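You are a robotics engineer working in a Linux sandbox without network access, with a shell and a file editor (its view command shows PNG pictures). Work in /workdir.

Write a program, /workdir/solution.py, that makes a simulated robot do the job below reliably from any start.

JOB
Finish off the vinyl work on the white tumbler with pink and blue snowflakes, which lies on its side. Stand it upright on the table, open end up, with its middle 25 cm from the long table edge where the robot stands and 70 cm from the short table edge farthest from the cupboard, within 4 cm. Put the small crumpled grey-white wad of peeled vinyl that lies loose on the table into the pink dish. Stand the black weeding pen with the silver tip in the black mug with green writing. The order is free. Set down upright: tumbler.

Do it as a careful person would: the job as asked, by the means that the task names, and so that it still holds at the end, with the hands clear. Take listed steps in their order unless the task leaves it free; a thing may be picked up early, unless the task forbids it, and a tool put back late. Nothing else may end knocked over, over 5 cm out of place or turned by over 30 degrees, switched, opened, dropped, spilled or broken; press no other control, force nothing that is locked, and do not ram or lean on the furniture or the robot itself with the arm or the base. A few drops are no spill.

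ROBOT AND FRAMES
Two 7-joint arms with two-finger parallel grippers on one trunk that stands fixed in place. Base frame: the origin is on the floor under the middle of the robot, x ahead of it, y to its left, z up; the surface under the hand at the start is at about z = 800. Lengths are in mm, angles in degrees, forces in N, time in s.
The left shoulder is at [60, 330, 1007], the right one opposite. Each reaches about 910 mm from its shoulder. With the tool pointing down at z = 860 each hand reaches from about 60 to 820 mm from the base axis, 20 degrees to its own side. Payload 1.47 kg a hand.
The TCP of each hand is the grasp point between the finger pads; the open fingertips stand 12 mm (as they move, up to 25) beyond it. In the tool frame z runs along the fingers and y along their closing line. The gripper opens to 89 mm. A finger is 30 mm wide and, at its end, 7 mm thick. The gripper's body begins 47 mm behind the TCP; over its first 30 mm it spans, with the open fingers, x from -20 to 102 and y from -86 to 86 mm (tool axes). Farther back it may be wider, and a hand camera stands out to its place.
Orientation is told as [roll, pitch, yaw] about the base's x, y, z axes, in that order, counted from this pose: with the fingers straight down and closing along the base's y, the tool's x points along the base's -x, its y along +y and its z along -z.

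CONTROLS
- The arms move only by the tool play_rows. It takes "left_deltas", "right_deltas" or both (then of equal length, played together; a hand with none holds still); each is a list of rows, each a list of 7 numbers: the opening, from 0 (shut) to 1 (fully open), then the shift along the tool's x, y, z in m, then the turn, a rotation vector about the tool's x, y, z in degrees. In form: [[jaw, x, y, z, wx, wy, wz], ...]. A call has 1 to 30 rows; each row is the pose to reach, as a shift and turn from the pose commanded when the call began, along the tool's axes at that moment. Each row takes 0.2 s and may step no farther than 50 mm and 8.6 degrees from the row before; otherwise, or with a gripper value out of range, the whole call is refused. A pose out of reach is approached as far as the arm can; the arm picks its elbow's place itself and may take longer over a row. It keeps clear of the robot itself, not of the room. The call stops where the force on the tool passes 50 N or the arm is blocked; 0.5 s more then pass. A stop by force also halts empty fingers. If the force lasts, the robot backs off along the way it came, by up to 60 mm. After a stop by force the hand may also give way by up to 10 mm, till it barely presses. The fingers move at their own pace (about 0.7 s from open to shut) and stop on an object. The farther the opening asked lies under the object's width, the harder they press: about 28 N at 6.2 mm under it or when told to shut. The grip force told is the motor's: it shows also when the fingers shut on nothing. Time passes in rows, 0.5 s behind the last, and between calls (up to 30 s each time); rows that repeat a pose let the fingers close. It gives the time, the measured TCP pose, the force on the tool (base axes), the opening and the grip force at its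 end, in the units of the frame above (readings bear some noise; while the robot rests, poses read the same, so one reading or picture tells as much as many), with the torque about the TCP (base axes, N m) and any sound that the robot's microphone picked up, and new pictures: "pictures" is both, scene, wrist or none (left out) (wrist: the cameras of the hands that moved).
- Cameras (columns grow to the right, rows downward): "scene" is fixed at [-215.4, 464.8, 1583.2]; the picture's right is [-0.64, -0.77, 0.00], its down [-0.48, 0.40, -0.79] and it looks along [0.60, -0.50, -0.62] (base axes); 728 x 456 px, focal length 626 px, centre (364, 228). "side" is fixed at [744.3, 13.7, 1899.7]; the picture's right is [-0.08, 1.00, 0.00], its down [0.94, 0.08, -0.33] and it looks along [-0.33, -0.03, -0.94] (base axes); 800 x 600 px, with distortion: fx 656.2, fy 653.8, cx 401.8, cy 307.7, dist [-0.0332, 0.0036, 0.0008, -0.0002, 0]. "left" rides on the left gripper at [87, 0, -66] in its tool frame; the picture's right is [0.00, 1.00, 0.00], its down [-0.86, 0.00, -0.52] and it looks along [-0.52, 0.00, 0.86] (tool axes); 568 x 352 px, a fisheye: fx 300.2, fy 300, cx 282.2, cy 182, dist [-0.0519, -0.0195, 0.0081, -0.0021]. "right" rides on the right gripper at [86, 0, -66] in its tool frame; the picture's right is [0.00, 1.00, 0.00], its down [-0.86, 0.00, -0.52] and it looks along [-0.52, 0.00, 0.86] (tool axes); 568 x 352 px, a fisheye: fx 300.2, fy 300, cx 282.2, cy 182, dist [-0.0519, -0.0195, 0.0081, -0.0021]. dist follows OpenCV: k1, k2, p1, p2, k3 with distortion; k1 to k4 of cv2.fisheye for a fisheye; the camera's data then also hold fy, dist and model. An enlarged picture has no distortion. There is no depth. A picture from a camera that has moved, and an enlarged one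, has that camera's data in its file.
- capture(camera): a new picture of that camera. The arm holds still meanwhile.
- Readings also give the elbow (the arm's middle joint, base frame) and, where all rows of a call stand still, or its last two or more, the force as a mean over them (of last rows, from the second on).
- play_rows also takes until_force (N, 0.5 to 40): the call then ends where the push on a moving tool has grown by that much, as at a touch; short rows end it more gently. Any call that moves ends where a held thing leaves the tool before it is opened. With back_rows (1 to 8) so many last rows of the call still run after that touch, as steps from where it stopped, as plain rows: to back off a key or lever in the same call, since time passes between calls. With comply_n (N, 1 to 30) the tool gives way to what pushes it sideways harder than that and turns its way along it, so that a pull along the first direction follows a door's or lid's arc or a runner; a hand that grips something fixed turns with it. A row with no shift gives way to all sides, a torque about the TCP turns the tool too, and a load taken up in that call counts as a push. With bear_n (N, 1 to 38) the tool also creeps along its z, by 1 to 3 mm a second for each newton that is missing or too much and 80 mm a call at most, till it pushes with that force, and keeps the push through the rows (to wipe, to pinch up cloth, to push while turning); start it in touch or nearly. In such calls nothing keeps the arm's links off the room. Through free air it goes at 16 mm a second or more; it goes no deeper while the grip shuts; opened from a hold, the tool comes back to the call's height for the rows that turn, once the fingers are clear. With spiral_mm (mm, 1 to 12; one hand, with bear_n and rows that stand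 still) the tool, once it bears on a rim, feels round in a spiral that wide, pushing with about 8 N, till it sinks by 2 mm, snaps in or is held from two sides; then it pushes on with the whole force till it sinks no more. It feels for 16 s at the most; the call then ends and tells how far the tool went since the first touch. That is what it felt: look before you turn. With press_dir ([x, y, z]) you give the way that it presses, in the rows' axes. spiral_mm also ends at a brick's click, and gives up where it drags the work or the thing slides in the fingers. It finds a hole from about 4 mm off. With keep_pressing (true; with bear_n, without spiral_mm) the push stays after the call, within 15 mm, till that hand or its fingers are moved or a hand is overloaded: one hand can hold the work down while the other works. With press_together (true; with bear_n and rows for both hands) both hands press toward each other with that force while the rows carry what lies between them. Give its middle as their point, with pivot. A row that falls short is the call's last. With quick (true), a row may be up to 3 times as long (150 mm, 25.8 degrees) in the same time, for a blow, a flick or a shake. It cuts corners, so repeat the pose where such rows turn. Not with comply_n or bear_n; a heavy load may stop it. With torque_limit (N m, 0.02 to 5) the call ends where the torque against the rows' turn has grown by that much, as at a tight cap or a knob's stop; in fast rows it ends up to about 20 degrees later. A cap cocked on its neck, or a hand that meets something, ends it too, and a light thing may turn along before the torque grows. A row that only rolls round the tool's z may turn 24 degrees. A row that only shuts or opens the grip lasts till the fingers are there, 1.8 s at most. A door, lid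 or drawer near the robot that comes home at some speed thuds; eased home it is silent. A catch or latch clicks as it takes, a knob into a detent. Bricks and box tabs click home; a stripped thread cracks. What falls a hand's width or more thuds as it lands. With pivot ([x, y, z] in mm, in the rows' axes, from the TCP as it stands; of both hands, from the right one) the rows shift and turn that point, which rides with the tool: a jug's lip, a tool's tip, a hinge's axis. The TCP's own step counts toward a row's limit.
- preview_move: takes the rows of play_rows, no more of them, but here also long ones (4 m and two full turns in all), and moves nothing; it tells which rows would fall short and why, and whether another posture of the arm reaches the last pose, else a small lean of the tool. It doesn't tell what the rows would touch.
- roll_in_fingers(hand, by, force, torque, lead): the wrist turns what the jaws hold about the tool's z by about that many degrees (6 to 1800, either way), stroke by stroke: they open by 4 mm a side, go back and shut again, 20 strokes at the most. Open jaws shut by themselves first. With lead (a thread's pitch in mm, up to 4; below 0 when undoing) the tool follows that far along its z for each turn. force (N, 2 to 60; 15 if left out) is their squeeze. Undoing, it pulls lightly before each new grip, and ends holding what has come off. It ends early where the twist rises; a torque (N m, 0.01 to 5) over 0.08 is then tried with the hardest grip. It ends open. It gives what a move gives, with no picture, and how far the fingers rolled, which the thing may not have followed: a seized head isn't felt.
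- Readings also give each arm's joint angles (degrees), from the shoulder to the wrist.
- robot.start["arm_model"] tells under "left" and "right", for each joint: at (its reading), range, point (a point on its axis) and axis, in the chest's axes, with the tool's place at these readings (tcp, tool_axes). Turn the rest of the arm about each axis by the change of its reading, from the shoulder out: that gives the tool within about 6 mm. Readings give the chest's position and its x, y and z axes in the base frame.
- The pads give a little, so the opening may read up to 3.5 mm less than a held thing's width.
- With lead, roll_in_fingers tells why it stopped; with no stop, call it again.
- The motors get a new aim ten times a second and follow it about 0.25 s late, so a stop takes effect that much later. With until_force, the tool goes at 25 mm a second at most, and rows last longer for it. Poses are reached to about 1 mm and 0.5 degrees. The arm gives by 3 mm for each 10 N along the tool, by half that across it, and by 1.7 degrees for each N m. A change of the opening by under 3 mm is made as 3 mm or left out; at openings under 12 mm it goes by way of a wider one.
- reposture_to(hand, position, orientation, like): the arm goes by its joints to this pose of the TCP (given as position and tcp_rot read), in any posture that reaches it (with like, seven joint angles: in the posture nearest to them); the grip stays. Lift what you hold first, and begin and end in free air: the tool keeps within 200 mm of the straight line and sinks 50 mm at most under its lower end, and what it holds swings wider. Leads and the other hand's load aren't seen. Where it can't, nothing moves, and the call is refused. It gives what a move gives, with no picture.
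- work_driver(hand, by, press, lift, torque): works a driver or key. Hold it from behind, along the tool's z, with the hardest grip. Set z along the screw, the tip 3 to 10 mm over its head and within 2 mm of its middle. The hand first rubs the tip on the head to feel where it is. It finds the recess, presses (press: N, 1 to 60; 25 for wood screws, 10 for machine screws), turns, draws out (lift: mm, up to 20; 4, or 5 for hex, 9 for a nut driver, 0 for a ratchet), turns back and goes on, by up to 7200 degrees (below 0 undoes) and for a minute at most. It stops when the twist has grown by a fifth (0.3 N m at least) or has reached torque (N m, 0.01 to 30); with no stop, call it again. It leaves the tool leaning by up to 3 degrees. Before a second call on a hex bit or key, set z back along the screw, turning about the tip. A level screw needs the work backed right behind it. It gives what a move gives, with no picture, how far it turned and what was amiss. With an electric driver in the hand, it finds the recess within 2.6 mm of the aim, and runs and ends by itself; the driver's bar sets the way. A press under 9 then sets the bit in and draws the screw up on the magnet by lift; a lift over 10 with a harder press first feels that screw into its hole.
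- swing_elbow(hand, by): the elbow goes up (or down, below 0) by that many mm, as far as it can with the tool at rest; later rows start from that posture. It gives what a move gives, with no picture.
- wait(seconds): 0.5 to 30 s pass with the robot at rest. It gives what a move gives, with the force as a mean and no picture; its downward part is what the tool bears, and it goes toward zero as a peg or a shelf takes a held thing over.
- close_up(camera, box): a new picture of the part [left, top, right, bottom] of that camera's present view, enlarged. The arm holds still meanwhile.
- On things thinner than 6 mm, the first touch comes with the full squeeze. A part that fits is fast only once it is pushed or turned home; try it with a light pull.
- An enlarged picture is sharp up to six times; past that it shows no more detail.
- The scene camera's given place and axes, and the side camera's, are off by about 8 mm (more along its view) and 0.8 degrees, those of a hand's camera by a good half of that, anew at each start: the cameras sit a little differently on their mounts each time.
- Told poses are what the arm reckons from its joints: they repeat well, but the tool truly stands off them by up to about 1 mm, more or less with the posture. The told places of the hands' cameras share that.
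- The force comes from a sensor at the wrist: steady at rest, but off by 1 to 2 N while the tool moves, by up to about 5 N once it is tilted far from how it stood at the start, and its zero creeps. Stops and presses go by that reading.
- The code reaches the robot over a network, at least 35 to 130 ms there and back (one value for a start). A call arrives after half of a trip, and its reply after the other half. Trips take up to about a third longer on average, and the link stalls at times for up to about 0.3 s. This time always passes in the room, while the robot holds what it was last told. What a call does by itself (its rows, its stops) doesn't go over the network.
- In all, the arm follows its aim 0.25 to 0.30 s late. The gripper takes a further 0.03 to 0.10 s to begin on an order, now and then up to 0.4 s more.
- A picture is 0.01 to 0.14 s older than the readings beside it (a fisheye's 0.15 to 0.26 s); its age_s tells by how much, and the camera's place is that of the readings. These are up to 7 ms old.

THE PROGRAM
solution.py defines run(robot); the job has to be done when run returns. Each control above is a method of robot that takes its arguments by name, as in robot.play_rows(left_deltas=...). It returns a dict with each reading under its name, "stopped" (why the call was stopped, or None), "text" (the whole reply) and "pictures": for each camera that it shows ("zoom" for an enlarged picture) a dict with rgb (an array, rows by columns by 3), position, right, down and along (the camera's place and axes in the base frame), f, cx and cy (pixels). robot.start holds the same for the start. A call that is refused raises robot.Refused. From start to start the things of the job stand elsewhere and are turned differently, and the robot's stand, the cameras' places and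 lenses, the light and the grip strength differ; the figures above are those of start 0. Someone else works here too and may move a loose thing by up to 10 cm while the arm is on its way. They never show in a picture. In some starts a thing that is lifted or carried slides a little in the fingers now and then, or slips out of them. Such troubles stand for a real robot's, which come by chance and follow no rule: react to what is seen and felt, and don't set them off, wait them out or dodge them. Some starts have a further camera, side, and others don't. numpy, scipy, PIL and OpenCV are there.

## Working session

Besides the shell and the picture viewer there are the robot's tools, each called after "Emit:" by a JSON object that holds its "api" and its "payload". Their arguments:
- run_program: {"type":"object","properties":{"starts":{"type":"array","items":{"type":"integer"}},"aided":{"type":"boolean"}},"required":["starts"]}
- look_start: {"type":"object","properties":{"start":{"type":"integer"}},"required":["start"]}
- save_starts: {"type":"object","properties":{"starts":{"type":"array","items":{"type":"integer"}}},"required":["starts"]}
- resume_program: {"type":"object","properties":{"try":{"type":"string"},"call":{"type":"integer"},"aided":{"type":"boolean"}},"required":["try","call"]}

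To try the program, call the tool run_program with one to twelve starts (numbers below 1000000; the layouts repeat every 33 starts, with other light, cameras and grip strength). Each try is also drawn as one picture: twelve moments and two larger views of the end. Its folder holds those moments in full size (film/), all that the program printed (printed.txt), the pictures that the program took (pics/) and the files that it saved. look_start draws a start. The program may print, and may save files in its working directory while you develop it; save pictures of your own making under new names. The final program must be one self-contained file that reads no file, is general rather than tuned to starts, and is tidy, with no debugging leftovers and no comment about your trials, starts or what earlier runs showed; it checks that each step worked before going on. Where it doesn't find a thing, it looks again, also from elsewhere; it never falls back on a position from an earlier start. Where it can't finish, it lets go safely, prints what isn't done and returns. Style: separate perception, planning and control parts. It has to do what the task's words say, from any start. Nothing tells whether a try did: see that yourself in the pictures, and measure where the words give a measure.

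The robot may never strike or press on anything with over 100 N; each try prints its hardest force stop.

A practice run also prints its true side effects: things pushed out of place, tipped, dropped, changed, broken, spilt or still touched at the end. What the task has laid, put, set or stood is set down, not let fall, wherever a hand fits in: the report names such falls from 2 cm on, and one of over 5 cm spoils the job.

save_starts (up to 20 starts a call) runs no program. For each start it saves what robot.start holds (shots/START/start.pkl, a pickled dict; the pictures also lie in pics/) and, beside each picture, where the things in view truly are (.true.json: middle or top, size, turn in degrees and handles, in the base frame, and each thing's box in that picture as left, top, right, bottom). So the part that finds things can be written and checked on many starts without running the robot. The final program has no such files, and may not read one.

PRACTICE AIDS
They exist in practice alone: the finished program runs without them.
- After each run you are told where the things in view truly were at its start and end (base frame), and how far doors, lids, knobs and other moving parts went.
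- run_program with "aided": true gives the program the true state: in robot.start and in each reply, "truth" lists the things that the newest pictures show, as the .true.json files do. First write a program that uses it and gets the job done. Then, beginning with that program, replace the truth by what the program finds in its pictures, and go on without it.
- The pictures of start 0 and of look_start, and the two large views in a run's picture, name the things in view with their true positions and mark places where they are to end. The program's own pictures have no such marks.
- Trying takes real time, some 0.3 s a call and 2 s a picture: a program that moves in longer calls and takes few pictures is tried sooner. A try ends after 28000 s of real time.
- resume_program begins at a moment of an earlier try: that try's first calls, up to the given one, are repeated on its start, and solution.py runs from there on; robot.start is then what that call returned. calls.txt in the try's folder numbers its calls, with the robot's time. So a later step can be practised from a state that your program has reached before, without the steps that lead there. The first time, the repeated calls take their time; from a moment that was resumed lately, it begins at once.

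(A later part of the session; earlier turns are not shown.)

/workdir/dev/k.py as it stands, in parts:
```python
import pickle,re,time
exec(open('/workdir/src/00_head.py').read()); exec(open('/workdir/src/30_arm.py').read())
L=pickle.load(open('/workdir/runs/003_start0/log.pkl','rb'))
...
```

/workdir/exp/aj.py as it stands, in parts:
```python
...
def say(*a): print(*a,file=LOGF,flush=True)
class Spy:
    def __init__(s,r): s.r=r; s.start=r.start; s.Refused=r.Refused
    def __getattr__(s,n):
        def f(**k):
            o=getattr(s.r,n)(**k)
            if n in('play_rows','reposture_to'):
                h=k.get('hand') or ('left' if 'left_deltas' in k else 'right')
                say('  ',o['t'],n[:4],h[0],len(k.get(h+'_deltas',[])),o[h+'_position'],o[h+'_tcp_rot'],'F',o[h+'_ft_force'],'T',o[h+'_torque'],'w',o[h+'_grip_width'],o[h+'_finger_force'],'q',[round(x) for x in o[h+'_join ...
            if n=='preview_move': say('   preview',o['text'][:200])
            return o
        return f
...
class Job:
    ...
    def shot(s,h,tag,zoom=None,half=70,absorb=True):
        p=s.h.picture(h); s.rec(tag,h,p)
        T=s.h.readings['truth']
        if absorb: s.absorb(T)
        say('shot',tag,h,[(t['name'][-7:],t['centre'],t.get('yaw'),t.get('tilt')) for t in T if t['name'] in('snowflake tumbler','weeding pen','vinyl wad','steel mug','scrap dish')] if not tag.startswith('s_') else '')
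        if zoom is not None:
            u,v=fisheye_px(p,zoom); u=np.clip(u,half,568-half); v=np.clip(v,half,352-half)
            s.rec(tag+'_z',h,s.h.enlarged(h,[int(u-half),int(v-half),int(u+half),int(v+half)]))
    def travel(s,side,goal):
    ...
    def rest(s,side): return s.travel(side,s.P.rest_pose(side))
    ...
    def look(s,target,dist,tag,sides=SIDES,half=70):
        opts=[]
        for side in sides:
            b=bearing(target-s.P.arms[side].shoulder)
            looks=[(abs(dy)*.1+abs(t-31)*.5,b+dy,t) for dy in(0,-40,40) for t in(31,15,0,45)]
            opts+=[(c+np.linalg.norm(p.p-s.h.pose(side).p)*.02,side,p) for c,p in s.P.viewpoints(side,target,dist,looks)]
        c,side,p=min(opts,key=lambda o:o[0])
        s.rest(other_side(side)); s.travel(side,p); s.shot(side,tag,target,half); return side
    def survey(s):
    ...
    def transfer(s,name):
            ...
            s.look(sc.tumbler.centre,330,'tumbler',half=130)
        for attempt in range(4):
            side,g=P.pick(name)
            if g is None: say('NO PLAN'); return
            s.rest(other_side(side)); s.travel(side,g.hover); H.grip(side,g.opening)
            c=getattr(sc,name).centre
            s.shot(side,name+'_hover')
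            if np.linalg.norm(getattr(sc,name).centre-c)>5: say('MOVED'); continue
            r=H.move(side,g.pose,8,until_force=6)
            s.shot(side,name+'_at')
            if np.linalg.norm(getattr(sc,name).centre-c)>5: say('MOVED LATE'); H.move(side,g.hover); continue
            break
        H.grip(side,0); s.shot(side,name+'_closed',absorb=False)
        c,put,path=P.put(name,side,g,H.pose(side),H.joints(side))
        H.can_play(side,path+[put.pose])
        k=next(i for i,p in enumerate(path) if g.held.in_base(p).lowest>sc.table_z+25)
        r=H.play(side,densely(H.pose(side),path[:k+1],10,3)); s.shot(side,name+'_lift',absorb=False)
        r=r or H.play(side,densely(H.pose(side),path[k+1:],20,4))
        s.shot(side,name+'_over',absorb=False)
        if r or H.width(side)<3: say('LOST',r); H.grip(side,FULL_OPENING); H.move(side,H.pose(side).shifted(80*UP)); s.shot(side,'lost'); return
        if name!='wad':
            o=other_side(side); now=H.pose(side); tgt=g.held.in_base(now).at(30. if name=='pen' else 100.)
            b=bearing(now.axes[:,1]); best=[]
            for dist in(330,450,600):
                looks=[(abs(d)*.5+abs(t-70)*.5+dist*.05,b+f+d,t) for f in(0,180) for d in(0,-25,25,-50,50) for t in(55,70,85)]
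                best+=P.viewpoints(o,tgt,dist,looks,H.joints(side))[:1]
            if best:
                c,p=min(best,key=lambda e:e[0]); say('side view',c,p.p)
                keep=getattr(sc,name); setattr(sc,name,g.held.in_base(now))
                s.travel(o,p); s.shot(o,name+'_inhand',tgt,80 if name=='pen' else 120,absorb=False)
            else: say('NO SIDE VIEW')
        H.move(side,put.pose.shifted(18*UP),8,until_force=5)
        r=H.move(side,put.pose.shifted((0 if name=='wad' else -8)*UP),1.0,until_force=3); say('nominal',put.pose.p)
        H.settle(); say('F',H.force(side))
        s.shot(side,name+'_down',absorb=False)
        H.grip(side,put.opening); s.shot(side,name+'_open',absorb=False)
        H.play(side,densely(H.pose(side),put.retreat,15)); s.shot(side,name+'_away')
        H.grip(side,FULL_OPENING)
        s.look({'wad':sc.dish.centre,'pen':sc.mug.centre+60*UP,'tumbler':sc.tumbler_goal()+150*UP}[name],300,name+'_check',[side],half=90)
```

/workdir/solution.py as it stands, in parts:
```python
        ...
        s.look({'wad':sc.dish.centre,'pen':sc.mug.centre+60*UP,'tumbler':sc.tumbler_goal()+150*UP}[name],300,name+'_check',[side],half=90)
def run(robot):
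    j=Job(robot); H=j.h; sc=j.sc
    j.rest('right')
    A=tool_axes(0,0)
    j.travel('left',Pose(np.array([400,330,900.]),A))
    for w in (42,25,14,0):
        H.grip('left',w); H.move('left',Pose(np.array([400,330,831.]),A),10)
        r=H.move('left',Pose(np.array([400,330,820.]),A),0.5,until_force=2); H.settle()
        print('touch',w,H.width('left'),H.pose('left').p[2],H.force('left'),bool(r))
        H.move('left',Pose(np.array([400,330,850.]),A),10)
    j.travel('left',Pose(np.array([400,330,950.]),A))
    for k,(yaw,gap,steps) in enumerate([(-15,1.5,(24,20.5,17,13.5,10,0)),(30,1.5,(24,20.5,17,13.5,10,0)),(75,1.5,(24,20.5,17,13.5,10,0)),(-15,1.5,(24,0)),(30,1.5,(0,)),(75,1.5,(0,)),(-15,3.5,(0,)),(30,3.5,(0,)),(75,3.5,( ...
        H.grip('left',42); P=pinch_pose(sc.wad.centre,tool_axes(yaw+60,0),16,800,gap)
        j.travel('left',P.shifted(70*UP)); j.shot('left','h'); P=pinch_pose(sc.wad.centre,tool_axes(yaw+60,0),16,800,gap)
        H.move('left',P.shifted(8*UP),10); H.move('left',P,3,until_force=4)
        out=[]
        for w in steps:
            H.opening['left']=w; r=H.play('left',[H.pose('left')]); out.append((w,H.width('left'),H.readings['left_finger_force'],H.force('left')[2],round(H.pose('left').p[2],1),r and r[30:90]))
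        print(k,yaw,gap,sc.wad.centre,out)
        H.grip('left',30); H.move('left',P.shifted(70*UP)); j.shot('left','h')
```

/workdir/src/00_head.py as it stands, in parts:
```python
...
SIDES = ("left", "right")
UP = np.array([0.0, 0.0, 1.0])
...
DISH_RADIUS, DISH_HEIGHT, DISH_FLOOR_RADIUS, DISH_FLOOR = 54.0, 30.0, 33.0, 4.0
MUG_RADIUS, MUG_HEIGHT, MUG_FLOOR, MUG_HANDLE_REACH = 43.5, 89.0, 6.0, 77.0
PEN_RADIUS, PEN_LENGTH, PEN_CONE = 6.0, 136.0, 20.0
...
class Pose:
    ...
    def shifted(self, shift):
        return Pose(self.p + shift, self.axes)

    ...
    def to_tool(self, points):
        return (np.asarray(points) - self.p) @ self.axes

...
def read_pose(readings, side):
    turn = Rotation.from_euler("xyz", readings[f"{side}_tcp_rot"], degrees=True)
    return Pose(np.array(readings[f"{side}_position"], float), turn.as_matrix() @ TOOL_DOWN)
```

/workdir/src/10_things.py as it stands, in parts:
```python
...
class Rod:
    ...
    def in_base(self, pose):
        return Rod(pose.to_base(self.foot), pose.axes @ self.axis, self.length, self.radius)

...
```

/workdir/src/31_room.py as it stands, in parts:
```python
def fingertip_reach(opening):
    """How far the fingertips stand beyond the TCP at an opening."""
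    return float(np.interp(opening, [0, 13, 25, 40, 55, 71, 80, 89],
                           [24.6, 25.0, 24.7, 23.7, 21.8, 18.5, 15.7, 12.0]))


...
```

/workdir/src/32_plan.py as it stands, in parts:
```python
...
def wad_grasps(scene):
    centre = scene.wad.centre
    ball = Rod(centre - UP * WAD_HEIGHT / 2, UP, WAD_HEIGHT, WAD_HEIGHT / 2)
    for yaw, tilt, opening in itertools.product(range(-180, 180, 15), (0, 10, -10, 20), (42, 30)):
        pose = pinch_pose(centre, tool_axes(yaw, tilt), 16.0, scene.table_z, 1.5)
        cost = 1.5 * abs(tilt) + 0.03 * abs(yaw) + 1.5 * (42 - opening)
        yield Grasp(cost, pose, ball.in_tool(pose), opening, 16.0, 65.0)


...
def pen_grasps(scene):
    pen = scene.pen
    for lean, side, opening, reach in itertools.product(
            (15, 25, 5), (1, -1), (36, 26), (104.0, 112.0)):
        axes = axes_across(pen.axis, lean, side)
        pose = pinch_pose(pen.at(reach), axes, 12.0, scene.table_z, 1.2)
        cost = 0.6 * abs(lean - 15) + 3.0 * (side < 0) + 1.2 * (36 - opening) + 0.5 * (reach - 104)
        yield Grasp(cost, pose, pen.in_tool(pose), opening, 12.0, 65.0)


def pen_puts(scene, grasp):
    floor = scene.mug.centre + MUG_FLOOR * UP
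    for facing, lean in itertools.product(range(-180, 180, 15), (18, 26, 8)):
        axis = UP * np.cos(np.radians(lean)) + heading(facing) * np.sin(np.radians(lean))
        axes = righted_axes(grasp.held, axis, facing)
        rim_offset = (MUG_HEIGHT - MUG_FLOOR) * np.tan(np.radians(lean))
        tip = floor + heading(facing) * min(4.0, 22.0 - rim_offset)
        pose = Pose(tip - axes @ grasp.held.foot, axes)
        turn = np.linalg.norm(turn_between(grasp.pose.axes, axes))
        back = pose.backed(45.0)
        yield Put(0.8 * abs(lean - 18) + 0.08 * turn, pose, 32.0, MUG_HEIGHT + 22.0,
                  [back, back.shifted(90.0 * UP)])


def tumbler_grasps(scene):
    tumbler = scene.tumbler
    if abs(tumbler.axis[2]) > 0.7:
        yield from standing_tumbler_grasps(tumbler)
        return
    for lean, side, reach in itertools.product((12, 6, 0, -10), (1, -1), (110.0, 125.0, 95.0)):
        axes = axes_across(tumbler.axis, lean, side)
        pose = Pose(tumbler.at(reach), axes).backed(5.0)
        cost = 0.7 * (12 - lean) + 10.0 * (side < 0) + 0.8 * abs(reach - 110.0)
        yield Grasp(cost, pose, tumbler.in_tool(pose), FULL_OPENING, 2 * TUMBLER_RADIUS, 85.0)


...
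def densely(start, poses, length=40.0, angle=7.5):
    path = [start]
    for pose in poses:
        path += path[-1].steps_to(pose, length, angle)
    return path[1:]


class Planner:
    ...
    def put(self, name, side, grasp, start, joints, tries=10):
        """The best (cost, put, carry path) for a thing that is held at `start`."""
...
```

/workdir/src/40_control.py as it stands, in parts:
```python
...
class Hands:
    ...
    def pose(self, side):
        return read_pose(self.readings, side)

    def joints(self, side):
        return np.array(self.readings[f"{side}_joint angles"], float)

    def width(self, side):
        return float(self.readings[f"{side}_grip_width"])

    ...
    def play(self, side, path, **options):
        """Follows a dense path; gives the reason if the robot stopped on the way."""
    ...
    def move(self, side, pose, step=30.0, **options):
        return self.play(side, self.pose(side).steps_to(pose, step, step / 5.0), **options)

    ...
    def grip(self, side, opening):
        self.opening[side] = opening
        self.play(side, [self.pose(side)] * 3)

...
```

```bash
cd /workdir; python3 - <<'E'
import re
def sub(p,*pairs):
    s=open(p).read()
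    for a,b in pairs:
        assert a in s,(p,a); s=s.replace(a,b)
    open(p,'w').write(s)
open('/workdir/dev/sub.py','w').write('''def sub(p,*pairs):
    s=open(p).read()
    for a,b in pairs:
        assert a in s,(p,a); s=s.replace(a,b)
    open(p,'w').write(s)
''')
sub('src/00_head.py',('43.5, 89.0, 6.0, 77.0','43.5, 89.0, 12.0, 77.0'))
sub('src/31_room.py',('[24.6, 25.0, 24.7, 23.7, 21.8,','[24.4, 25.3, 25.1, 24.1, 22.0,'))
sub('src/32_plan.py',('(15, 25, 5), (1, -1), (36, 26), (104.0, 112.0)','(6, 15, 25), (1, -1), (36, 26), (102.0, 110.0)'),
 ('0.6 * abs(lean - 15) + 3.0 * (side < 0) + 1.2 * (36 - opening) + 0.5 * (reach - 104)','1.0 * (lean - 6) + 6.0 * (side < 0) + 1.0 * (36 - opening) + 0.5 * (reach - 102)'),
 ('(12, 6, 0, -10), (1, -1)','(5, 0, -10), (1, -1)'),('0.7 * (12 - lean)','0.7 * (5 - lean)'),
 ('(18, 26, 8)','(PL, PL + 8)'),('0.8 * abs(lean - 18)','1.5 * abs(lean - PL)'),('min(4.0, 22.0 - rim_offset)','(31.0 - rim_offset)'),
 ('(0, 10, -10, 20), (42, 30))','(0, 10, -10, 20), (38, 28))'),('1.5 * (42 - opening)','1.5 * (38 - opening)'))
sub('exp/aj.py',("k.get(h+'_deltas',[])),o[h+'_position'],o[h+'_tcp_rot'],'F',o[h+'_ft_force'],'T',o[h+'_torque'],'w',o[h+'_grip_width'],o[h+'_finger_force'],'q',[round(x) for x in o[h+'_joint angles']],o['stopped'],[l for l in o['text'].split('\\n') if not l.startswith(('left','right','chest','t:','truth'))])",
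 "k.get(h+'_deltas',[])),o[h+'_position'],'F',o[h+'_ft_force'],'w',o[h+'_grip_width'],o[h+'_finger_force'],o['stopped'] or '',*[l for l in o['text'].split('\\n') if not l.startswith(('left','right','chest','t:','truth','stop'))]); inhand(o,h)"),
 ("class Spy:","""HELD=[None]
def inhand(o,h):
    if not HELD[0] or HELD[0][1]!=h: return
    P=read_pose(o,h); T=[t for t in o['truth'] if t['name']=={'wad':'vinyl wad','pen':'weeding pen','tumbler':'snowflake tumbler'}[HELD[0][0]]]
    if T:
        t=min(T,key=lambda t:np.linalg.norm(P.p-t['centre'])); say('     IN',HELD[0][0],o['t'],P.to_tool(t['centre']),'tilt',t['tilt'],'tool',round(np.degrees(np.arcsin(P.axes[2,0])),1),'w',o[h+'_grip_width'],'z',t['foot_top_z'][0])
class Spy:"""),
 ("            r=H.move(side,g.pose,8,until_force=6)\n","""            r=H.move(side,g.pose.shifted(5*UP) if name!='tumbler' else g.pose,8,until_force=6)
            if name!='tumbler':
                r=H.move(side,g.pose.shifted(-6*UP),.6,until_force=2); say('touch at',H.pose(side).p[2]-g.pose.p[2]); H.move(side,H.pose(side).shifted(1.6*UP))
"""),
 ("        H.grip(side,0); s.shot","""        w=min(g.opening,g.width+8+3.5)
        while w>3 and H.readings[side+'_finger_force']<5:
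            w-=3.5; H.opening[side]=w; H.play(side,[H.pose(side)])
        if name!='wad': H.grip(side,H.width(side)+3.5)
        HELD[0]=(name,side)
        H.grip(side,0); s.shot"""),
 ("        r=r or H.play(side,densely(H.pose(side),path[k+1:],20,4))\n","""        rest=densely(H.pose(side),path[k+1:],31,6.1)
        for i in range(0,len(rest),7): r=r or H.play(side,rest[i:i+7])
"""),
 ("if r or H.width(side)<3: say('LOST',r);","if r or H.width(side)<3: say('LOST',r); HELD[0]=None;"),
 ("""            if best:
                c,p=min(best,key=lambda e:e[0]); say('side view',c,p.p)
                keep=getattr(sc,name); setattr(sc,name,g.held.in_base(now))
                s.travel(o,p); s.shot(o,name+'_inhand',tgt,80 if name=='pen' else 120,absorb=False)
            else: say('NO SIDE VIEW')
""","""            best=sorted([e for e in best if e[1].p[0]>250],key=lambda e:e[0])
            setattr(sc,name,g.held.in_base(now))
            for c,p in best[:4]:
                if s.travel(o,p): say('side view',c,p.p); s.shot(o,name+'_inhand',tgt,70 if name=='pen' else 110,absorb=False); break
            else: say('NO SIDE VIEW')
"""),("H.joints(side))[:1]","H.joints(side))[:6]"),("+dist*.05,","+abs(dist-450)*.05,"),
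 ("        H.play(side,densely(H.pose(side),put.retreat,15));","        HELD[0]=None\n        H.play(side,densely(H.pose(side),put.retreat,15));"),
 ("s.shot(side,'lost'); return","s.shot(side,'lost'); s.look(getattr(sc,name).centre,330,'lost2'); return 'lost'"))
open('exp/e4.py','w').write('''def run(robot):
    global PL
    PL=[6,12,18][int(abs(robot.start['left_position'][0])*10)%3]; say('PL',PL)
    j=Job(robot)
    try:
        j.survey()
        for n in('wad','pen','tumbler'):
            if j.transfer(n)=='lost' and n=='wad': j.transfer(n)
        for h in SIDES: j.rest(h)
    finally:
        pickle.dump(j.log,open('log.pkl','wb'))
''')
E
cat src/00_head.py src/10_things.py src/30_arm.py src/31_room.py src/32_plan.py src/40_control.py exp/aj.py exp/e4.py > solution.py
```

```text
(no output)
```

Emit:
{"api": "run_program", "payload": {"starts": [1,2,3,5,7,8,9,15], "aided": true}}

```text
start 1: the program ran to its end; ended at 226 s after 151 calls; force stops 0; side effects: none; picture: runs/007_start1/film.png
truly, at the start (base frame, mm): snowflake tumbler middle [638.0, 63.0, 837.0], turned -112.0 degrees; craft table top [630.0, 50.0, 800.0], turned -90.0 degrees; vinyl wad middle [471.0, 98.0, 806.0], turned 177.0 degrees; scrap dish middle [428.0, -118.0, 815.0], turned 55.0 degrees; weeding pen middle [248.0, -91.0, 807.0], turned -90.0 degrees; steel mug middle [250.0, -459.0, 844.0], turned -43.0 degrees; vinyl wad middle [436.0, -106.0, 811.0], turned 55.0 degrees; vinyl overhang middle [542.0, 101.0, 836.0], its own corners [[537.0, 102.0, 800.0], [538.0, 102.0, 800.0], [546.0, 99.0, 800.0], [546.0, 99.0, 800.0]], 39% lying open
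truly, at the end (base frame, mm): snowflake tumbler middle [432.0, 202.0, 903.0], turned -17.0 degrees; craft table top [630.0, 50.0, 800.0], turned -90.0 degrees; vinyl wad middle [423.0, -129.0, 810.0], turned -148.0 degrees; scrap dish middle [428.0, -118.0, 815.0], turned 55.0 degrees; weeding pen middle [252.0, -93.0, 808.0], turned -89.0 degrees; steel mug middle [250.0, -459.0, 844.0], turned -43.0 degrees; epoxy cup middle [485.0, 550.0, 831.0], turned -90.0 degrees; epoxy brush middle [465.0, 740.0, 804.0], turned -87.0 degrees; vinyl squeegee middle [490.0, -501.0, 805.0], turned -82.0 degrees; paint brush middle [545.0, -580.0, 804.0], turned -2.0 degrees; microfibre cloth middle [543.0, -708.0, 803.0], its own corners [[466.0, -633.0, 803.0], [470.0, -780.0, 805.0], [617.0, -780.0, 804.0], [613.0, -633.0, 803.0]], 100% lying open; heat gun switch middle [639.0, 635.0, 857.0], turned to -12.0 degrees (shut -12.0, open 12.0); resin ball middle [502.0, 379.0, 823.0], turned -90.0 degrees; heat gun middle [613.0, 635.0, 827.0], turned -90.0 degrees; eye bolt middle [550.0, 384.0, 808.0], turned 100.0 degrees; size label middle [695.0, -412.0, 950.0], turned 0.0 degrees
truly, parts that move: weeding pen button slides from 0 (shut) to 5 (open) mm: -0 at the start, -0 to -0 on the way, -0 at the end; heat gun switch turns from -12 (shut) to 12 (open) degrees: -12 at the start, -12 to -12 on the way, -12 at the end; UV lamp key slides from 0 (shut) to 2 (open) mm: -0 at the start, -0 to -0 on the way, -0 at the end

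start 2: the program ran to its end; ended at 214 s after 150 calls; force stops 0; side effects: none; picture: runs/007_start2/film.png
truly, at the start (base frame, mm): snowflake tumbler middle [688.0, 163.0, 837.0], turned -112.0 degrees; vinyl wad middle [580.0, 58.0, 806.0], turned -123.0 degrees; scrap dish middle [529.0, -63.0, 815.0], turned 117.0 degrees; weeding pen middle [298.0, 9.0, 807.0], turned -90.0 degrees; steel mug middle [310.0, -161.0, 844.0], turned 38.0 degrees; vinyl wad middle [522.0, -50.0, 811.0], turned 117.0 degrees; tumbler cradle middle [595.0, -270.0, 821.0], turned -90.0 degrees; vinyl overhang middle [592.0, 201.0, 836.0], its own corners [[588.0, 202.0, 800.0], [588.0, 202.0, 800.0], [596.0, 199.0, 800.0], [596.0, 199.0, 800.0]], 39% lying open
truly, at the end (base frame, mm): snowflake tumbler middle [627.0, 183.0, 837.0], turned -132.0 degrees; craft table top [680.0, 150.0, 800.0], turned -90.0 degrees; vinyl wad middle [534.0, -74.0, 810.0], turned -159.0 degrees; scrap dish middle [529.0, -63.0, 815.0], turned 117.0 degrees; weeding pen middle [328.0, -149.0, 875.0], turned -66.0 degrees; steel mug middle [310.0, -161.0, 844.0], turned 38.0 degrees; epoxy cup middle [535.0, 650.0, 831.0], turned -90.0 degrees; resin ball middle [552.0, 479.0, 823.0], turned -90.0 degrees; microfibre cloth middle [593.0, -608.0, 803.0], its own corners [[516.0, -533.0, 803.0], [520.0, -680.0, 805.0], [667.0, -680.0, 804.0], [663.0, -533.0, 803.0]], 100% lying open; eye bolt middle [600.0, 484.0, 808.0], turned 100.0 degrees; paint brush middle [595.0, -480.0, 804.0], turned -2.0 degrees; vinyl squeegee middle [540.0, -401.0, 805.0], turned -82.0 degrees; epoxy brush middle [515.0, 840.0, 804.0], turned -87.0 degrees
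truly, parts that move: weeding pen button slides from 0 (shut) to 5 (open) mm: -0 at the start, -0 to -0 on the way, -0 at the end; kitchen scale tare button slides from 0 (shut) to 2 (open) mm: -0 at the start, -0 to -0 on the way, -0 at the end; UV lamp key slides from 0 (shut) to 2 (open) mm: -0 at the start, -0 to -0 on the way, -0 at the end

start 3: the program ran to its end; ended at 260 s after 173 calls; force stops 0; side effects: none; picture: runs/007_start3/film.png
truly, at the start (base frame, mm): snowflake tumbler middle [638.0, 163.0, 837.0], turned -112.0 degrees; craft table top [630.0, 150.0, 800.0], turned -90.0 degrees; vinyl wad middle [302.0, -59.0, 806.0], turned -76.0 degrees; scrap dish middle [402.0, 85.0, 815.0], turned 40.0 degrees; weeding pen middle [248.0, 9.0, 807.0], turned -90.0 degrees; steel mug middle [370.0, -220.0, 844.0], turned -149.0 degrees; weeding pen button middle [315.0, 10.0, 806.0], slid to -0.0 (shut 0.0, open 5.0); vinyl wad middle [413.0, 95.0, 811.0], turned 40.0 degrees; vinyl overhang middle [542.0, 201.0, 836.0], its own corners [[538.0, 202.0, 800.0], [538.0, 202.0, 800.0], [546.0, 199.0, 800.0], [546.0, 199.0, 800.0]], 39% lying open; tumbler cradle middle [545.0, -270.0, 821.0], turned -90.0 degrees
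truly, at the end (base frame, mm): snowflake tumbler middle [428.0, 296.0, 903.0], turned 146.0 degrees; craft table top [630.0, 150.0, 800.0], turned -90.0 degrees; vinyl wad middle [390.0, 78.0, 810.0], turned -114.0 degrees; scrap dish middle [402.0, 85.0, 815.0], turned 40.0 degrees; weeding pen middle [383.0, -236.0, 861.0], turned -76.0 degrees; steel mug middle [370.0, -220.0, 844.0], turned -149.0 degrees; epoxy cup middle [485.0, 650.0, 831.0], turned -90.0 degrees; resin ball middle [502.0, 479.0, 823.0], turned -90.0 degrees; microfibre cloth middle [543.0, -608.0, 803.0], its own corners [[466.0, -533.0, 803.0], [470.0, -680.0, 805.0], [617.0, -680.0, 804.0], [613.0, -533.0, 803.0]], 100% lying open; eye bolt middle [550.0, 484.0, 808.0], turned 100.0 degrees; paint brush middle [545.0, -480.0, 804.0], turned -2.0 degrees; long vinyl strip middle [393.0, 290.0, 876.0], its own corners [[393.0, 309.0, 924.0], [398.0, 274.0, 815.0], [402.0, 270.0, 816.0], [392.0, 304.0, 926.0]], 22% lying open; vinyl squeegee middle [490.0, -401.0, 805.0], turned -82.0 degrees; epoxy brush middle [465.0, 840.0, 804.0], turned -87.0 degrees; weeding pen button middle [428.0, -247.0, 910.0], slid to -0.0 (shut 0.0, open 5.0); heat gun switch middle [639.0, 735.0, 857.0], turned to -12.0 degrees (shut -12.0, open 12.0)
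truly, parts that move: weeding pen button slides from 0 (shut) to 5 (open) mm: -0 at the start, -0 to -0 on the way, -0 at the end; heat gun switch turns from -12 (shut) to 12 (open) degrees: -12 at the start, -12 to -12 on the way, -12 at the end; UV lamp key slides from 0 (shut) to 2 (open) mm: -0 at the start, -0 to -0 on the way, -0 at the end

start 5: the program ran to its end; ended at 251 s after 169 calls; force stops 0; side effects: none; picture: runs/007_start5/film.png
truly, at the start (base frame, mm): snowflake tumbler middle [638.0, 113.0, 837.0], turned -112.0 degrees; craft table top [630.0, 100.0, 800.0], turned -90.0 degrees; vinyl wad middle [320.0, 2.0, 806.0], turned -48.0 degrees; scrap dish middle [574.0, -67.0, 815.0], turned -46.0 degrees; weeding pen middle [248.0, -41.0, 807.0], turned -90.0 degrees; steel mug middle [321.0, -244.0, 844.0], turned 69.0 degrees; vinyl overhang middle [542.0, 151.0, 836.0], its own corners [[537.0, 152.0, 800.0], [538.0, 152.0, 800.0], [546.0, 149.0, 800.0], [546.0, 149.0, 800.0]], 39% lying open; tumbler cradle middle [545.0, -320.0, 821.0], turned -90.0 degrees; vinyl wad middle [585.0, -77.0, 811.0], turned -46.0 degrees
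truly, at the end (base frame, mm): snowflake tumbler middle [430.0, 250.0, 902.0], turned 148.0 degrees; craft table top [630.0, 100.0, 800.0], turned -90.0 degrees; vinyl wad middle [563.0, -59.0, 810.0], turned 29.0 degrees; scrap dish middle [574.0, -67.0, 815.0], turned -46.0 degrees; weeding pen middle [309.0, -241.0, 861.0], turned -87.0 degrees; steel mug middle [321.0, -244.0, 844.0], turned 69.0 degrees; epoxy cup middle [485.0, 600.0, 831.0], turned -90.0 degrees; resin ball middle [502.0, 429.0, 823.0], turned -90.0 degrees; paint brush middle [545.0, -530.0, 804.0], turned -2.0 degrees; microfibre cloth middle [543.0, -658.0, 803.0], its own corners [[466.0, -583.0, 803.0], [470.0, -730.0, 805.0], [617.0, -730.0, 804.0], [613.0, -583.0, 803.0]], 100% lying open; vinyl squeegee middle [490.0, -451.0, 805.0], turned -82.0 degrees; weeding pen button middle [347.0, -267.0, 910.0], slid to -0.0 (shut 0.0, open 5.0); epoxy brush middle [465.0, 790.0, 804.0], turned -87.0 degrees; heat gun switch middle [639.0, 685.0, 857.0], turned to -12.0 degrees (shut -12.0, open 12.0); eye bolt middle [550.0, 434.0, 808.0], turned 100.0 degrees; heat gun middle [613.0, 685.0, 827.0], turned -90.0 degrees
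truly, parts that move: weeding pen button slides from 0 (shut) to 5 (open) mm: -0 at the start, -0 to -0 on the way, -0 at the end; heat gun switch turns from -12 (shut) to 12 (open) degrees: -12 at the start, -12 to -12 on the way, -12 at the end; UV lamp key slides from 0 (shut) to 2 (open) mm: -0 at the start, -0 to -0 on the way, -0 at the end

start 7: the program ran to its end; ended at 250 s after 167 calls; force stops 0; side effects: none; picture: runs/007_start7/film.png
truly, at the start (base frame, mm): snowflake tumbler middle [688.0, 63.0, 837.0], turned -112.0 degrees; vinyl wad middle [457.0, -63.0, 806.0], turned 64.0 degrees; scrap dish middle [605.0, -184.0, 815.0], turned -6.0 degrees; weeding pen middle [298.0, -91.0, 807.0], turned -90.0 degrees; steel mug middle [287.0, -402.0, 844.0], turned -134.0 degrees; epoxy cup middle [535.0, 550.0, 831.0], turned -90.0 degrees; weeding pen button middle [365.0, -90.0, 806.0], slid to -0.0 (shut 0.0, open 5.0); resin ball middle [552.0, 379.0, 823.0], turned -90.0 degrees; epoxy brush middle [515.0, 740.0, 804.0], turned -87.0 degrees; heat gun switch middle [689.0, 635.0, 857.0], turned to -12.0 degrees (shut -12.0, open 12.0); eye bolt middle [600.0, 384.0, 808.0], turned 100.0 degrees; heat gun middle [663.0, 635.0, 827.0], turned -90.0 degrees; vinyl wad middle [620.0, -185.0, 811.0], turned -6.0 degrees; tool tray middle [659.0, 404.0, 804.0], turned -77.0 degrees; resin ball middle [670.0, 373.0, 826.0], turned -90.0 degrees
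truly, at the end (base frame, mm): snowflake tumbler middle [481.0, 200.0, 903.0], turned -31.0 degrees; craft table top [680.0, 50.0, 800.0], turned -90.0 degrees; vinyl wad middle [591.0, -185.0, 810.0], turned 50.0 degrees; scrap dish middle [605.0, -184.0, 815.0], turned -6.0 degrees; weeding pen middle [280.0, -431.0, 873.0], turned 177.0 degrees; steel mug middle [287.0, -402.0, 844.0], turned -134.0 degrees; epoxy cup middle [535.0, 550.0, 831.0], turned -90.0 degrees; epoxy brush middle [515.0, 740.0, 804.0], turned -87.0 degrees; vinyl squeegee middle [540.0, -501.0, 805.0], turned -82.0 degrees; paint brush middle [595.0, -580.0, 804.0], turned -2.0 degrees; microfibre cloth middle [593.0, -708.0, 803.0], its own corners [[516.0, -633.0, 803.0], [520.0, -780.0, 805.0], [667.0, -780.0, 804.0], [663.0, -633.0, 803.0]], 100% lying open; resin ball middle [552.0, 379.0, 823.0], turned -90.0 degrees
truly, parts that move: weeding pen button slides from 0 (shut) to 5 (open) mm: -0 at the start, -0 to -0 on the way, -0 at the end; heat gun switch turns from -12 (shut) to 12 (open) degrees: -12 at the start, -12 to -12 on the way, -12 at the end; UV lamp key slides from 0 (shut) to 2 (open) mm: -0 at the start, -0 to -0 on the way, -0 at the end

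start 8: the program ran to its end; ended at 265 s after 185 calls; force stops 1, the hardest at 50 N; side effects: none; picture: runs/007_start8/film.png
truly, at the start (base frame, mm): snowflake tumbler middle [688.0, 113.0, 837.0], turned -112.0 degrees; craft table top [680.0, 100.0, 800.0], turned -90.0 degrees; vinyl wad middle [246.0, 270.0, 806.0], turned 12.0 degrees; scrap dish middle [454.0, 28.0, 815.0], turned 69.0 degrees; weeding pen middle [298.0, -41.0, 807.0], turned -90.0 degrees; steel mug middle [368.0, -222.0, 844.0], turned 132.0 degrees; vinyl overhang middle [592.0, 151.0, 836.0], its own corners [[587.0, 152.0, 800.0], [588.0, 152.0, 800.0], [596.0, 149.0, 800.0], [596.0, 149.0, 800.0]], 39% lying open; vinyl wad middle [459.0, 42.0, 811.0], turned 69.0 degrees; weeding pen button middle [365.0, -40.0, 806.0], slid to -0.0 (shut 0.0, open 5.0); resin ball middle [552.0, 429.0, 823.0], turned -90.0 degrees; eye bolt middle [600.0, 434.0, 808.0], turned 100.0 degrees; resin ball middle [670.0, 423.0, 826.0], turned -90.0 degrees
truly, at the end (base frame, mm): snowflake tumbler middle [480.0, 250.0, 903.0], turned 176.0 degrees; craft table top [680.0, 100.0, 800.0], turned -90.0 degrees; vinyl wad middle [449.0, 18.0, 810.0], turned 49.0 degrees; scrap dish middle [454.0, 28.0, 815.0], turned 69.0 degrees; weeding pen middle [360.0, -234.0, 862.0], turned -94.0 degrees; steel mug middle [368.0, -222.0, 844.0], turned 132.0 degrees; epoxy cup middle [535.0, 600.0, 831.0], turned -90.0 degrees; resin ball middle [552.0, 429.0, 823.0], turned -90.0 degrees; vinyl squeegee middle [540.0, -451.0, 805.0], turned -82.0 degrees; epoxy brush middle [515.0, 790.0, 804.0], turned -87.0 degrees; paint brush middle [595.0, -530.0, 804.0], turned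 -2.0 degrees; microfibre cloth middle [593.0, -658.0, 803.0], its own corners [[516.0, -583.0, 803.0], [520.0, -730.0, 805.0], [667.0, -730.0, 804.0], [663.0, -583.0, 803.0]], 100% lying open; weeding pen button middle [405.0, -244.0, 910.0], slid to -0.0 (shut 0.0, open 5.0); eye bolt middle [600.0, 434.0, 808.0], turned 100.0 degrees
truly, parts that move: weeding pen button slides from 0 (shut) to 5 (open) mm: -0 at the start, -0 to -0 on the way, -0 at the end; UV lamp key slides from 0 (shut) to 2 (open) mm: -0 at the start, -0 to -0 on the way, -0 at the end

start 9: the program ran to its end; ended at 245 s after 170 calls; force stops 0; side effects: none; picture: runs/007_start9/film.png
truly, at the start (base frame, mm): snowflake tumbler middle [688.0, 113.0, 837.0], turned -112.0 degrees; craft table top [680.0, 100.0, 800.0], turned -90.0 degrees; vinyl wad middle [485.0, 121.0, 806.0], turned -121.0 degrees; scrap dish middle [591.0, -178.0, 815.0], turned -168.0 degrees; weeding pen middle [298.0, -41.0, 807.0], turned -90.0 degrees; steel mug middle [420.0, -358.0, 844.0], turned -70.0 degrees; vinyl overhang middle [592.0, 151.0, 836.0], its own corners [[587.0, 152.0, 800.0], [588.0, 152.0, 800.0], [596.0, 149.0, 800.0], [596.0, 149.0, 800.0]], 39% lying open; vinyl wad middle [577.0, -181.0, 811.0], turned -168.0 degrees
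truly, at the end (base frame, mm): snowflake tumbler middle [479.0, 250.0, 904.0], turned 180.0 degrees; craft table top [680.0, 100.0, 800.0], turned -90.0 degrees; vinyl wad middle [604.0, -178.0, 810.0], turned -115.0 degrees; scrap dish middle [591.0, -178.0, 815.0], turned -168.0 degrees; weeding pen middle [440.0, -353.0, 861.0], turned -88.0 degrees; steel mug middle [420.0, -358.0, 844.0], turned -70.0 degrees; weeding pen button middle [480.0, -376.0, 910.0], slid to -0.0 (shut 0.0, open 5.0); epoxy cup middle [535.0, 600.0, 831.0], turned -90.0 degrees; resin ball middle [552.0, 429.0, 823.0], turned -90.0 degrees; vinyl squeegee middle [540.0, -451.0, 805.0], turned -82.0 degrees; epoxy brush middle [515.0, 790.0, 804.0], turned -87.0 degrees; paint brush middle [595.0, -530.0, 804.0], turned -2.0 degrees; microfibre cloth middle [593.0, -658.0, 803.0], its own corners [[516.0, -583.0, 803.0], [520.0, -730.0, 805.0], [667.0, -730.0, 804.0], [663.0, -583.0, 803.0]], 100% lying open; eye bolt middle [600.0, 434.0, 808.0], turned 100.0 degrees
truly, parts that move: weeding pen button slides from 0 (shut) to 5 (open) mm: -0 at the start, -0 to -0 on the way, -0 at the end; UV lamp key slides from 0 (shut) to 2 (open) mm: -0 at the start, -0 to -0 on the way, -0 at the end

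start 15: the program ran to its end; ended at 177 s after 133 calls; force stops 0; side effects: none; picture: runs/007_start15/film.png
truly, at the start (base frame, mm): snowflake tumbler middle [688.0, 63.0, 837.0], turned -112.0 degrees; craft table top [680.0, 50.0, 800.0], turned -90.0 degrees; vinyl wad middle [534.0, 43.0, 806.0], turned -169.0 degrees; scrap dish middle [488.0, -134.0, 815.0], turned -85.0 degrees; weeding pen middle [298.0, -91.0, 807.0], turned -90.0 degrees; steel mug middle [332.0, -220.0, 844.0], turned 31.0 degrees; vinyl wad middle [490.0, -149.0, 811.0], turned -85.0 degrees; vinyl overhang middle [592.0, 101.0, 836.0], its own corners [[587.0, 102.0, 800.0], [588.0, 102.0, 800.0], [596.0, 99.0, 800.0], [596.0, 99.0, 800.0]], 39% lying open; resin ball middle [552.0, 379.0, 823.0], turned -90.0 degrees
truly, at the end (base frame, mm): snowflake tumbler middle [591.0, 81.0, 837.0], turned -144.0 degrees; craft table top [680.0, 50.0, 800.0], turned -90.0 degrees; vinyl wad middle [490.0, -123.0, 810.0], turned -137.0 degrees; scrap dish middle [488.0, -134.0, 815.0], turned -85.0 degrees; weeding pen middle [302.0, -101.0, 805.0], turned 93.0 degrees; steel mug middle [332.0, -220.0, 844.0], turned 31.0 degrees; epoxy cup middle [535.0, 550.0, 831.0], turned -90.0 degrees; epoxy brush middle [515.0, 740.0, 804.0], turned -87.0 degrees; vinyl squeegee middle [540.0, -501.0, 805.0], turned -82.0 degrees; paint brush middle [595.0, -580.0, 804.0], turned -2.0 degrees; microfibre cloth middle [593.0, -708.0, 803.0], its own corners [[516.0, -633.0, 803.0], [520.0, -780.0, 805.0], [667.0, -780.0, 804.0], [663.0, -633.0, 803.0]], 100% lying open; resin ball middle [552.0, 379.0, 823.0], turned -90.0 degrees
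truly, parts that move: weeding pen button slides from 0 (shut) to 5 (open) mm: -0 at the start, -0 to -0 on the way, -0 at the end; UV lamp key slides from 0 (shut) to 2 (open) mm: -0 at the start, -0 to -0 on the way, -0 at the end; heat gun switch turns from -12 (shut) to 12 (open) degrees: -12 at the start, -12 to -12 on the way, -12 at the end
```

```bash
cd /workdir; for s in 1 2 15; do echo "#### $s"; grep -E "IN |LOST|MOVED|NO |STOP|PL|stopped|thud|sound|touch at|=====" runs/007_start$s/trace.txt | grep -v "as much as was asked" | cut -c1-330 | awk '/IN /{k=$2 $4 $5 $6 $7; if(k==p) next; p=k} {print}' | grep -v "IN wad" ; done; echo; grep -B3 -A2 "passed its limit" runs/007_start8/trace.txt | cut -c1-200
```

```text
#### 1
PL 12
===== wad
touch at -2.5499999999999545
===== pen
touch at -1.7533372936774185
     IN pen 133.7 [-30.   -0.2  30. ] tilt 90 tool -14.9 w 13.1 z 797.0
     IN pen 135.7 [-22.    1.6  53.8] tilt 98 tool -14.9 w 10.1 z 797.0
   136.5 play l 7 [285.1, -94.6, 861.9] F [1.3, 0.3, 0.2] w 0.0 21.7 stopped in row 1 (left hand): the held thing left the tool; the commanded pose is now the measured one
     IN pen 136.5 [-18.6  -1.8  60.5] tilt 90 tool -14.5 w 0.0 z 799.0
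LOST stopped in row 1 (left hand): the held thing left the tool; the commanded pose is now the measured one
===== tumbler
     IN tumbler 174.2 [-8.2 -0.7  5.7] tilt 90 tool -5.1 w 74.0 z 799.0
     IN tumbler 176.6 [-8.1 -0.6  5.4] tilt 90 tool -5.0 w 74.0 z 828.0
     IN tumbler 179.0 [-8.2 -0.4  6.1] tilt 64 tool 21.6 w 74.0 z 820.0
     IN tumbler 181.1 [-7.2 -0.6  7.1] tilt 33 tool 52.9 w 74.0 z 823.0
     IN tumbler 183.2 [-7.6 -0.1  7. ] tilt 0 tool 84.8 w 74.0 z 828.0
     IN tumbler 184.1 [-8.3  0.1  6.7] tilt 0 tool 84.8 w 74.0 z 825.0
     IN tumbler 192.2 [-8.3 -0.2  6.7] tilt 0 tool 84.7 w 74.0 z 817.0
     IN tumbler 196.8 [-8.3 -0.3  6.1] tilt 0 tool 85.5 w 73.6 z 800.0
     IN tumbler 199.6 [-7.9  1.6  8.2] tilt 0 tool 85.2 w 88.7 z 800.0
#### 2
PL 12
===== wad
touch at -2.5499999999999545
===== pen
touch at -1.7604793859990195
     IN pen 118.7 [-43.1   0.3  23.7] tilt 90 tool -6.1 w 12.0 z 798.0
     IN pen 120.8 [-43.8   0.8  24.1] tilt 91 tool -6.1 w 12.0 z 836.0
     IN pen 123.0 [-43.3   0.5  24.2] tilt 108 tool 10.6 w 12.0 z 912.0
     IN pen 125.0 [-43.4   0.3  24.3] tilt 147 tool 50.1 w 12.0 z 913.0
     IN pen 126.7 [-42.8   1.1  24.7] tilt 169 tool 71.9 w 12.0 z 921.0
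     IN pen 139.3 [-43.    1.3  25.1] tilt 169 tool 71.8 w 12.0 z 828.0
     IN pen 144.3 [-42.4   1.1  24.9] tilt 170 tool 72.3 w 12.0 z 811.0
     IN pen 146.9 [-43.    1.1  26.1] tilt 168 tool 72.3 w 31.7 z 811.0
TRAVEL STOP it found no way there; nothing moved
===== tumbler
     IN tumbler 191.5 [-7.5 -0.3  5.5] tilt 90 tool -4.9 w 73.7 z 799.0
     IN tumbler 193.5 [-7.4 -0.2  5.7] tilt 90 tool -5.1 w 73.7 z 830.0
     IN tumbler 195.6 [-7.6  0.9  5. ] tilt 59 tool 26.6 w 73.7 z 822.0
   197.2 play l 7 [568.8, 245.7, 941.8] F [-0.6, 0.2, 0.0] w 23.3 0.0 stopped in row 5 (left hand): the held thing left the tool; the commanded pose is now the measured one
     IN tumbler 197.2 [-16.4 -47.4 125.6] tilt 90 tool 46.2 w 23.3 z 795.0
LOST stopped in row 5 (left hand): the held thing left the tool; the commanded pose is now the measured one
#### 15
PL 18
===== wad
touch at -1.8500000000000227
===== pen
touch at -1.4061165528813717
     IN pen 120.1 [-34.4  -1.1  42.9] tilt 90 tool -25.2 w 12.8 z 797.0
   122.0 play l 4 [347.1, -90.1, 867.7] F [0.3, 1.9, 0.4] w 0.0 21.6 stopped in row 4 (left hand): the held thing left the tool; the commanded pose is now the measured one
     IN pen 122.0 [-14.3  11.   75.9] tilt 90 tool -25.1 w 0.0 z 796.0
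LOST stopped in row 4 (left hand): the held thing left the tool; the commanded pose is now the measured one
===== tumbler
     IN tumbler 152.4 [-8.1 -1.   4.7] tilt 90 tool 0.1 w 73.5 z 799.0
     IN tumbler 154.5 [-7.5 -0.9  4.8] tilt 90 tool -0.2 w 73.5 z 829.0
     IN tumbler 156.8 [-7.8 -0.7  4. ] tilt 61 tool 28.9 w 73.5 z 821.0
   159.3 play l 7 [545.6, 160.8, 946.4] F [0.1, 2.0, -1.3] w 0.0 22.8 stopped in row 7 (left hand): the held thing left the tool; the commanded pose is now the measured one
     IN tumbler 159.3 [-52.4 -60.5 118.3] tilt 90 tool 61.4 w 0.0 z 788.0
LOST stopped in row 7 (left hand): the held thing left the tool; the commanded pose is now the measured one

   74.7 play r 1 [253.8, 188.3, 825.9] F [0.2, 0.2, 0.2] w 23.9 0.0 
   76.0 play r 1 [253.8, 188.3, 825.9] F [0.3, 0.2, 0.1] w 20.8 0.0 
   77.3 play r 1 [253.8, 188.3, 825.9] F [0.1, 0.2, 0.1] w 16.9 0.1 
   78.5 play r 1 [254.1, 188.7, 828.0] F [-0.3, 0.4, 2.4] w 13.5 14.2 stopped in row 1 (right hand): the force on the tool passed its limit at 50 N (the readings are from after the stop); the commande
   79.7 play r 3 [254.4, 189.7, 831.3] F [-0.2, -0.3, 1.0] w 11.2 28.4 stopped in row 1 (right hand): the held thing left the tool; the commanded pose is now the measured one
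     IN wad 79.7 [ 1.4  0.5 25.3] tilt 4 tool 0.3 w 11.2 z 800.0
```

```bash
cd /workdir; for s in 3 5 7 8 9; do echo "#### $s $(grep PL runs/007_start$s/trace.txt)"; grep -E "LOST|MOVED|NO |STOP" runs/007_start$s/trace.txt | cut -c1-100; for n in wad pen tumbler; do grep "IN $n" runs/007_start$s/trace.txt | sed -n '1p;$p' | cut -c1-100; grep "IN $n" runs/007_start$s/trace.txt | tail -2 | head -1| cut -c1-100; done; done
```

```text
#### 3 PL 12
MOVED
TRAVEL STOP it found no way there; nothing moved
     IN wad 78.7 [-0.1 -0.7 20.7] tilt 0 tool -0.1 w 14.8 z 800.0
     IN wad 93.2 [-0.3 -0.3 22.4] tilt 0 tool -0.1 w 27.3 z 804.0
     IN wad 90.5 [-0.2 -0.2 20.3] tilt 0 tool -0.2 w 14.8 z 806.0
     IN pen 130.0 [-43.4   0.7  23.8] tilt 90 tool -6.0 w 12.1 z 799.0
     IN pen 158.9 [-63.7   1.7   9.3] tilt 138 tool 72.0 w 31.6 z 807.0
     IN pen 156.0 [-44.1   1.   24.4] tilt 168 tool 72.0 w 12.1 z 811.0
     IN tumbler 208.2 [-8.4 -0.5  5.9] tilt 90 tool -4.9 w 73.7 z 797.0
     IN tumbler 233.4 [-7.8 -0.1 10.3] tilt 0 tool 85.0 w 88.9 z 800.0
     IN tumbler 230.3 [-7.2 -0.   5.8] tilt 2 tool 85.0 w 73.7 z 800.0
#### 5 PL 6
     IN wad 60.6 [-0.1 -0.6 19.4] tilt 0 tool -0.1 w 13.6 z 800.0
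     IN wad 76.1 [ 0.5  0.6 22.8] tilt 0 tool 0.1 w 27.3 z 804.0
     IN wad 73.4 [-0.1 -0.2 19.6] tilt 1 tool 0.1 w 13.6 z 807.0
     IN pen 130.3 [-43.1   0.4  23.5] tilt 90 tool -5.8 w 11.9 z 799.0
     IN pen 158.5 [-62.4   1.2   4.6] tilt 138 tool 78.0 w 31.6 z 807.0
     IN pen 155.8 [-43.    0.6  23.8] tilt 174 tool 78.0 w 11.9 z 811.0
     IN tumbler 202.6 [-8.1 -0.3  5.8] tilt 90 tool -5.0 w 73.7 z 799.0
     IN tumbler 226.5 [-8.3 -0.2  5.8] tilt 0 tool 85.0 w 88.7 z 800.0
     IN tumbler 223.8 [-8.3 -0.2  5.7] tilt 0 tool 85.0 w 73.7 z 800.0
#### 7 PL 18
     IN wad 70.7 [-1.2  0.7 19.6] tilt 2 tool 0.3 w 14.3 z 800.0
     IN wad 84.8 [-0.7  1.  22.4] tilt 0 tool -0.1 w 26.9 z 804.0
     IN wad 82.1 [-0.6  1.  19.3] tilt 2 tool -0.1 w 14.3 z 807.0
     IN pen 129.3 [-43.2   0.9  24.7] tilt 90 tool -5.6 w 13.3 z 797.0
     IN pen 156.5 [-43.2   0.4  26.3] tilt 160 tool 66.0 w 32.0 z 810.0
     IN pen 153.8 [-42.9   0.4  24.6] tilt 162 tool 66.0 w 13.3 z 810.0
     IN tumbler 199.9 [-7.9  0.2  4.9] tilt 90 tool -0.3 w 73.4 z 799.0
     IN tumbler 225.3 [-6.7  0.7  5.5] tilt 0 tool 89.8 w 88.7 z 801.0
     IN tumbler 222.7 [-6.7  0.7  5.5] tilt 0 tool 89.8 w 73.4 z 801.0
#### 8 PL 6
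TRAVEL STOP fell short
MOVED LATE
TRAVEL STOP it found no way there; nothing moved
TRAVEL STOP it found no way there; nothing moved
TRAVEL STOP it found no way there; nothing moved
TRAVEL STOP it found no way there; nothing moved
     IN wad 79.7 [ 1.4  0.5 25.3] tilt 4 tool 0.3 w 11.2 z 800.0
     IN wad 93.3 [ 1.6  0.1 25.5] tilt 0 tool -0.1 w 26.8 z 804.0
     IN wad 90.9 [ 1.6  0.1 25.5] tilt 5 tool -0.1 w 10.9 z 804.0
     IN pen 139.9 [-43.5   0.6  23.7] tilt 91 tool -5.7 w 12.0 z 798.0
     IN pen 172.5 [-61.7  -0.2   4.5] tilt 138 tool 77.9 w 31.7 z 808.0
     IN pen 170.0 [-43.5   1.3  23.2] tilt 174 tool 77.9 w 12.0 z 811.0
     IN tumbler 216.2 [-7.4 -0.5  5.5] tilt 90 tool 0.0 w 73.6 z 798.0
     IN tumbler 240.7 [-7.8  0.2  4.8] tilt 0 tool 89.8 w 88.9 z 800.0
     IN tumbler 237.6 [-7.6  0.1  5.8] tilt 0 tool 89.8 w 73.6 z 800.0
#### 9 PL 6
TRAVEL STOP it found no way there; nothing moved
     IN wad 60.9 [ 0.   0.3 20.4] tilt 1 tool 0.1 w 15.6 z 800.0
     IN wad 75.0 [ 0.2  0.  22.1] tilt 0 tool 0.0 w 26.8 z 804.0
     IN wad 72.5 [ 0.1  0.  20.1] tilt 2 tool 0.0 w 15.6 z 806.0
     IN pen 121.4 [-43.3   0.6  25.2] tilt 90 tool -6.2 w 13.1 z 797.0
     IN pen 147.7 [-63.1  -2.1   4.9] tilt 138 tool 78.0 w 31.9 z 807.0
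     IN pen 145.0 [-43.6   1.6  24.4] tilt 174 tool 78.1 w 13.1 z 811.0
     IN tumbler 193.7 [-8.1  1.6  5.1] tilt 90 tool -0.1 w 73.5 z 800.0
     IN tumbler 218.8 [-6.2  0.8  5.1] tilt 0 tool 90.0 w 88.7 z 801.0
     IN tumbler 216.3 [-6.2  0.9  5.1] tilt 0 tool 90.0 w 73.5 z 801.0
```

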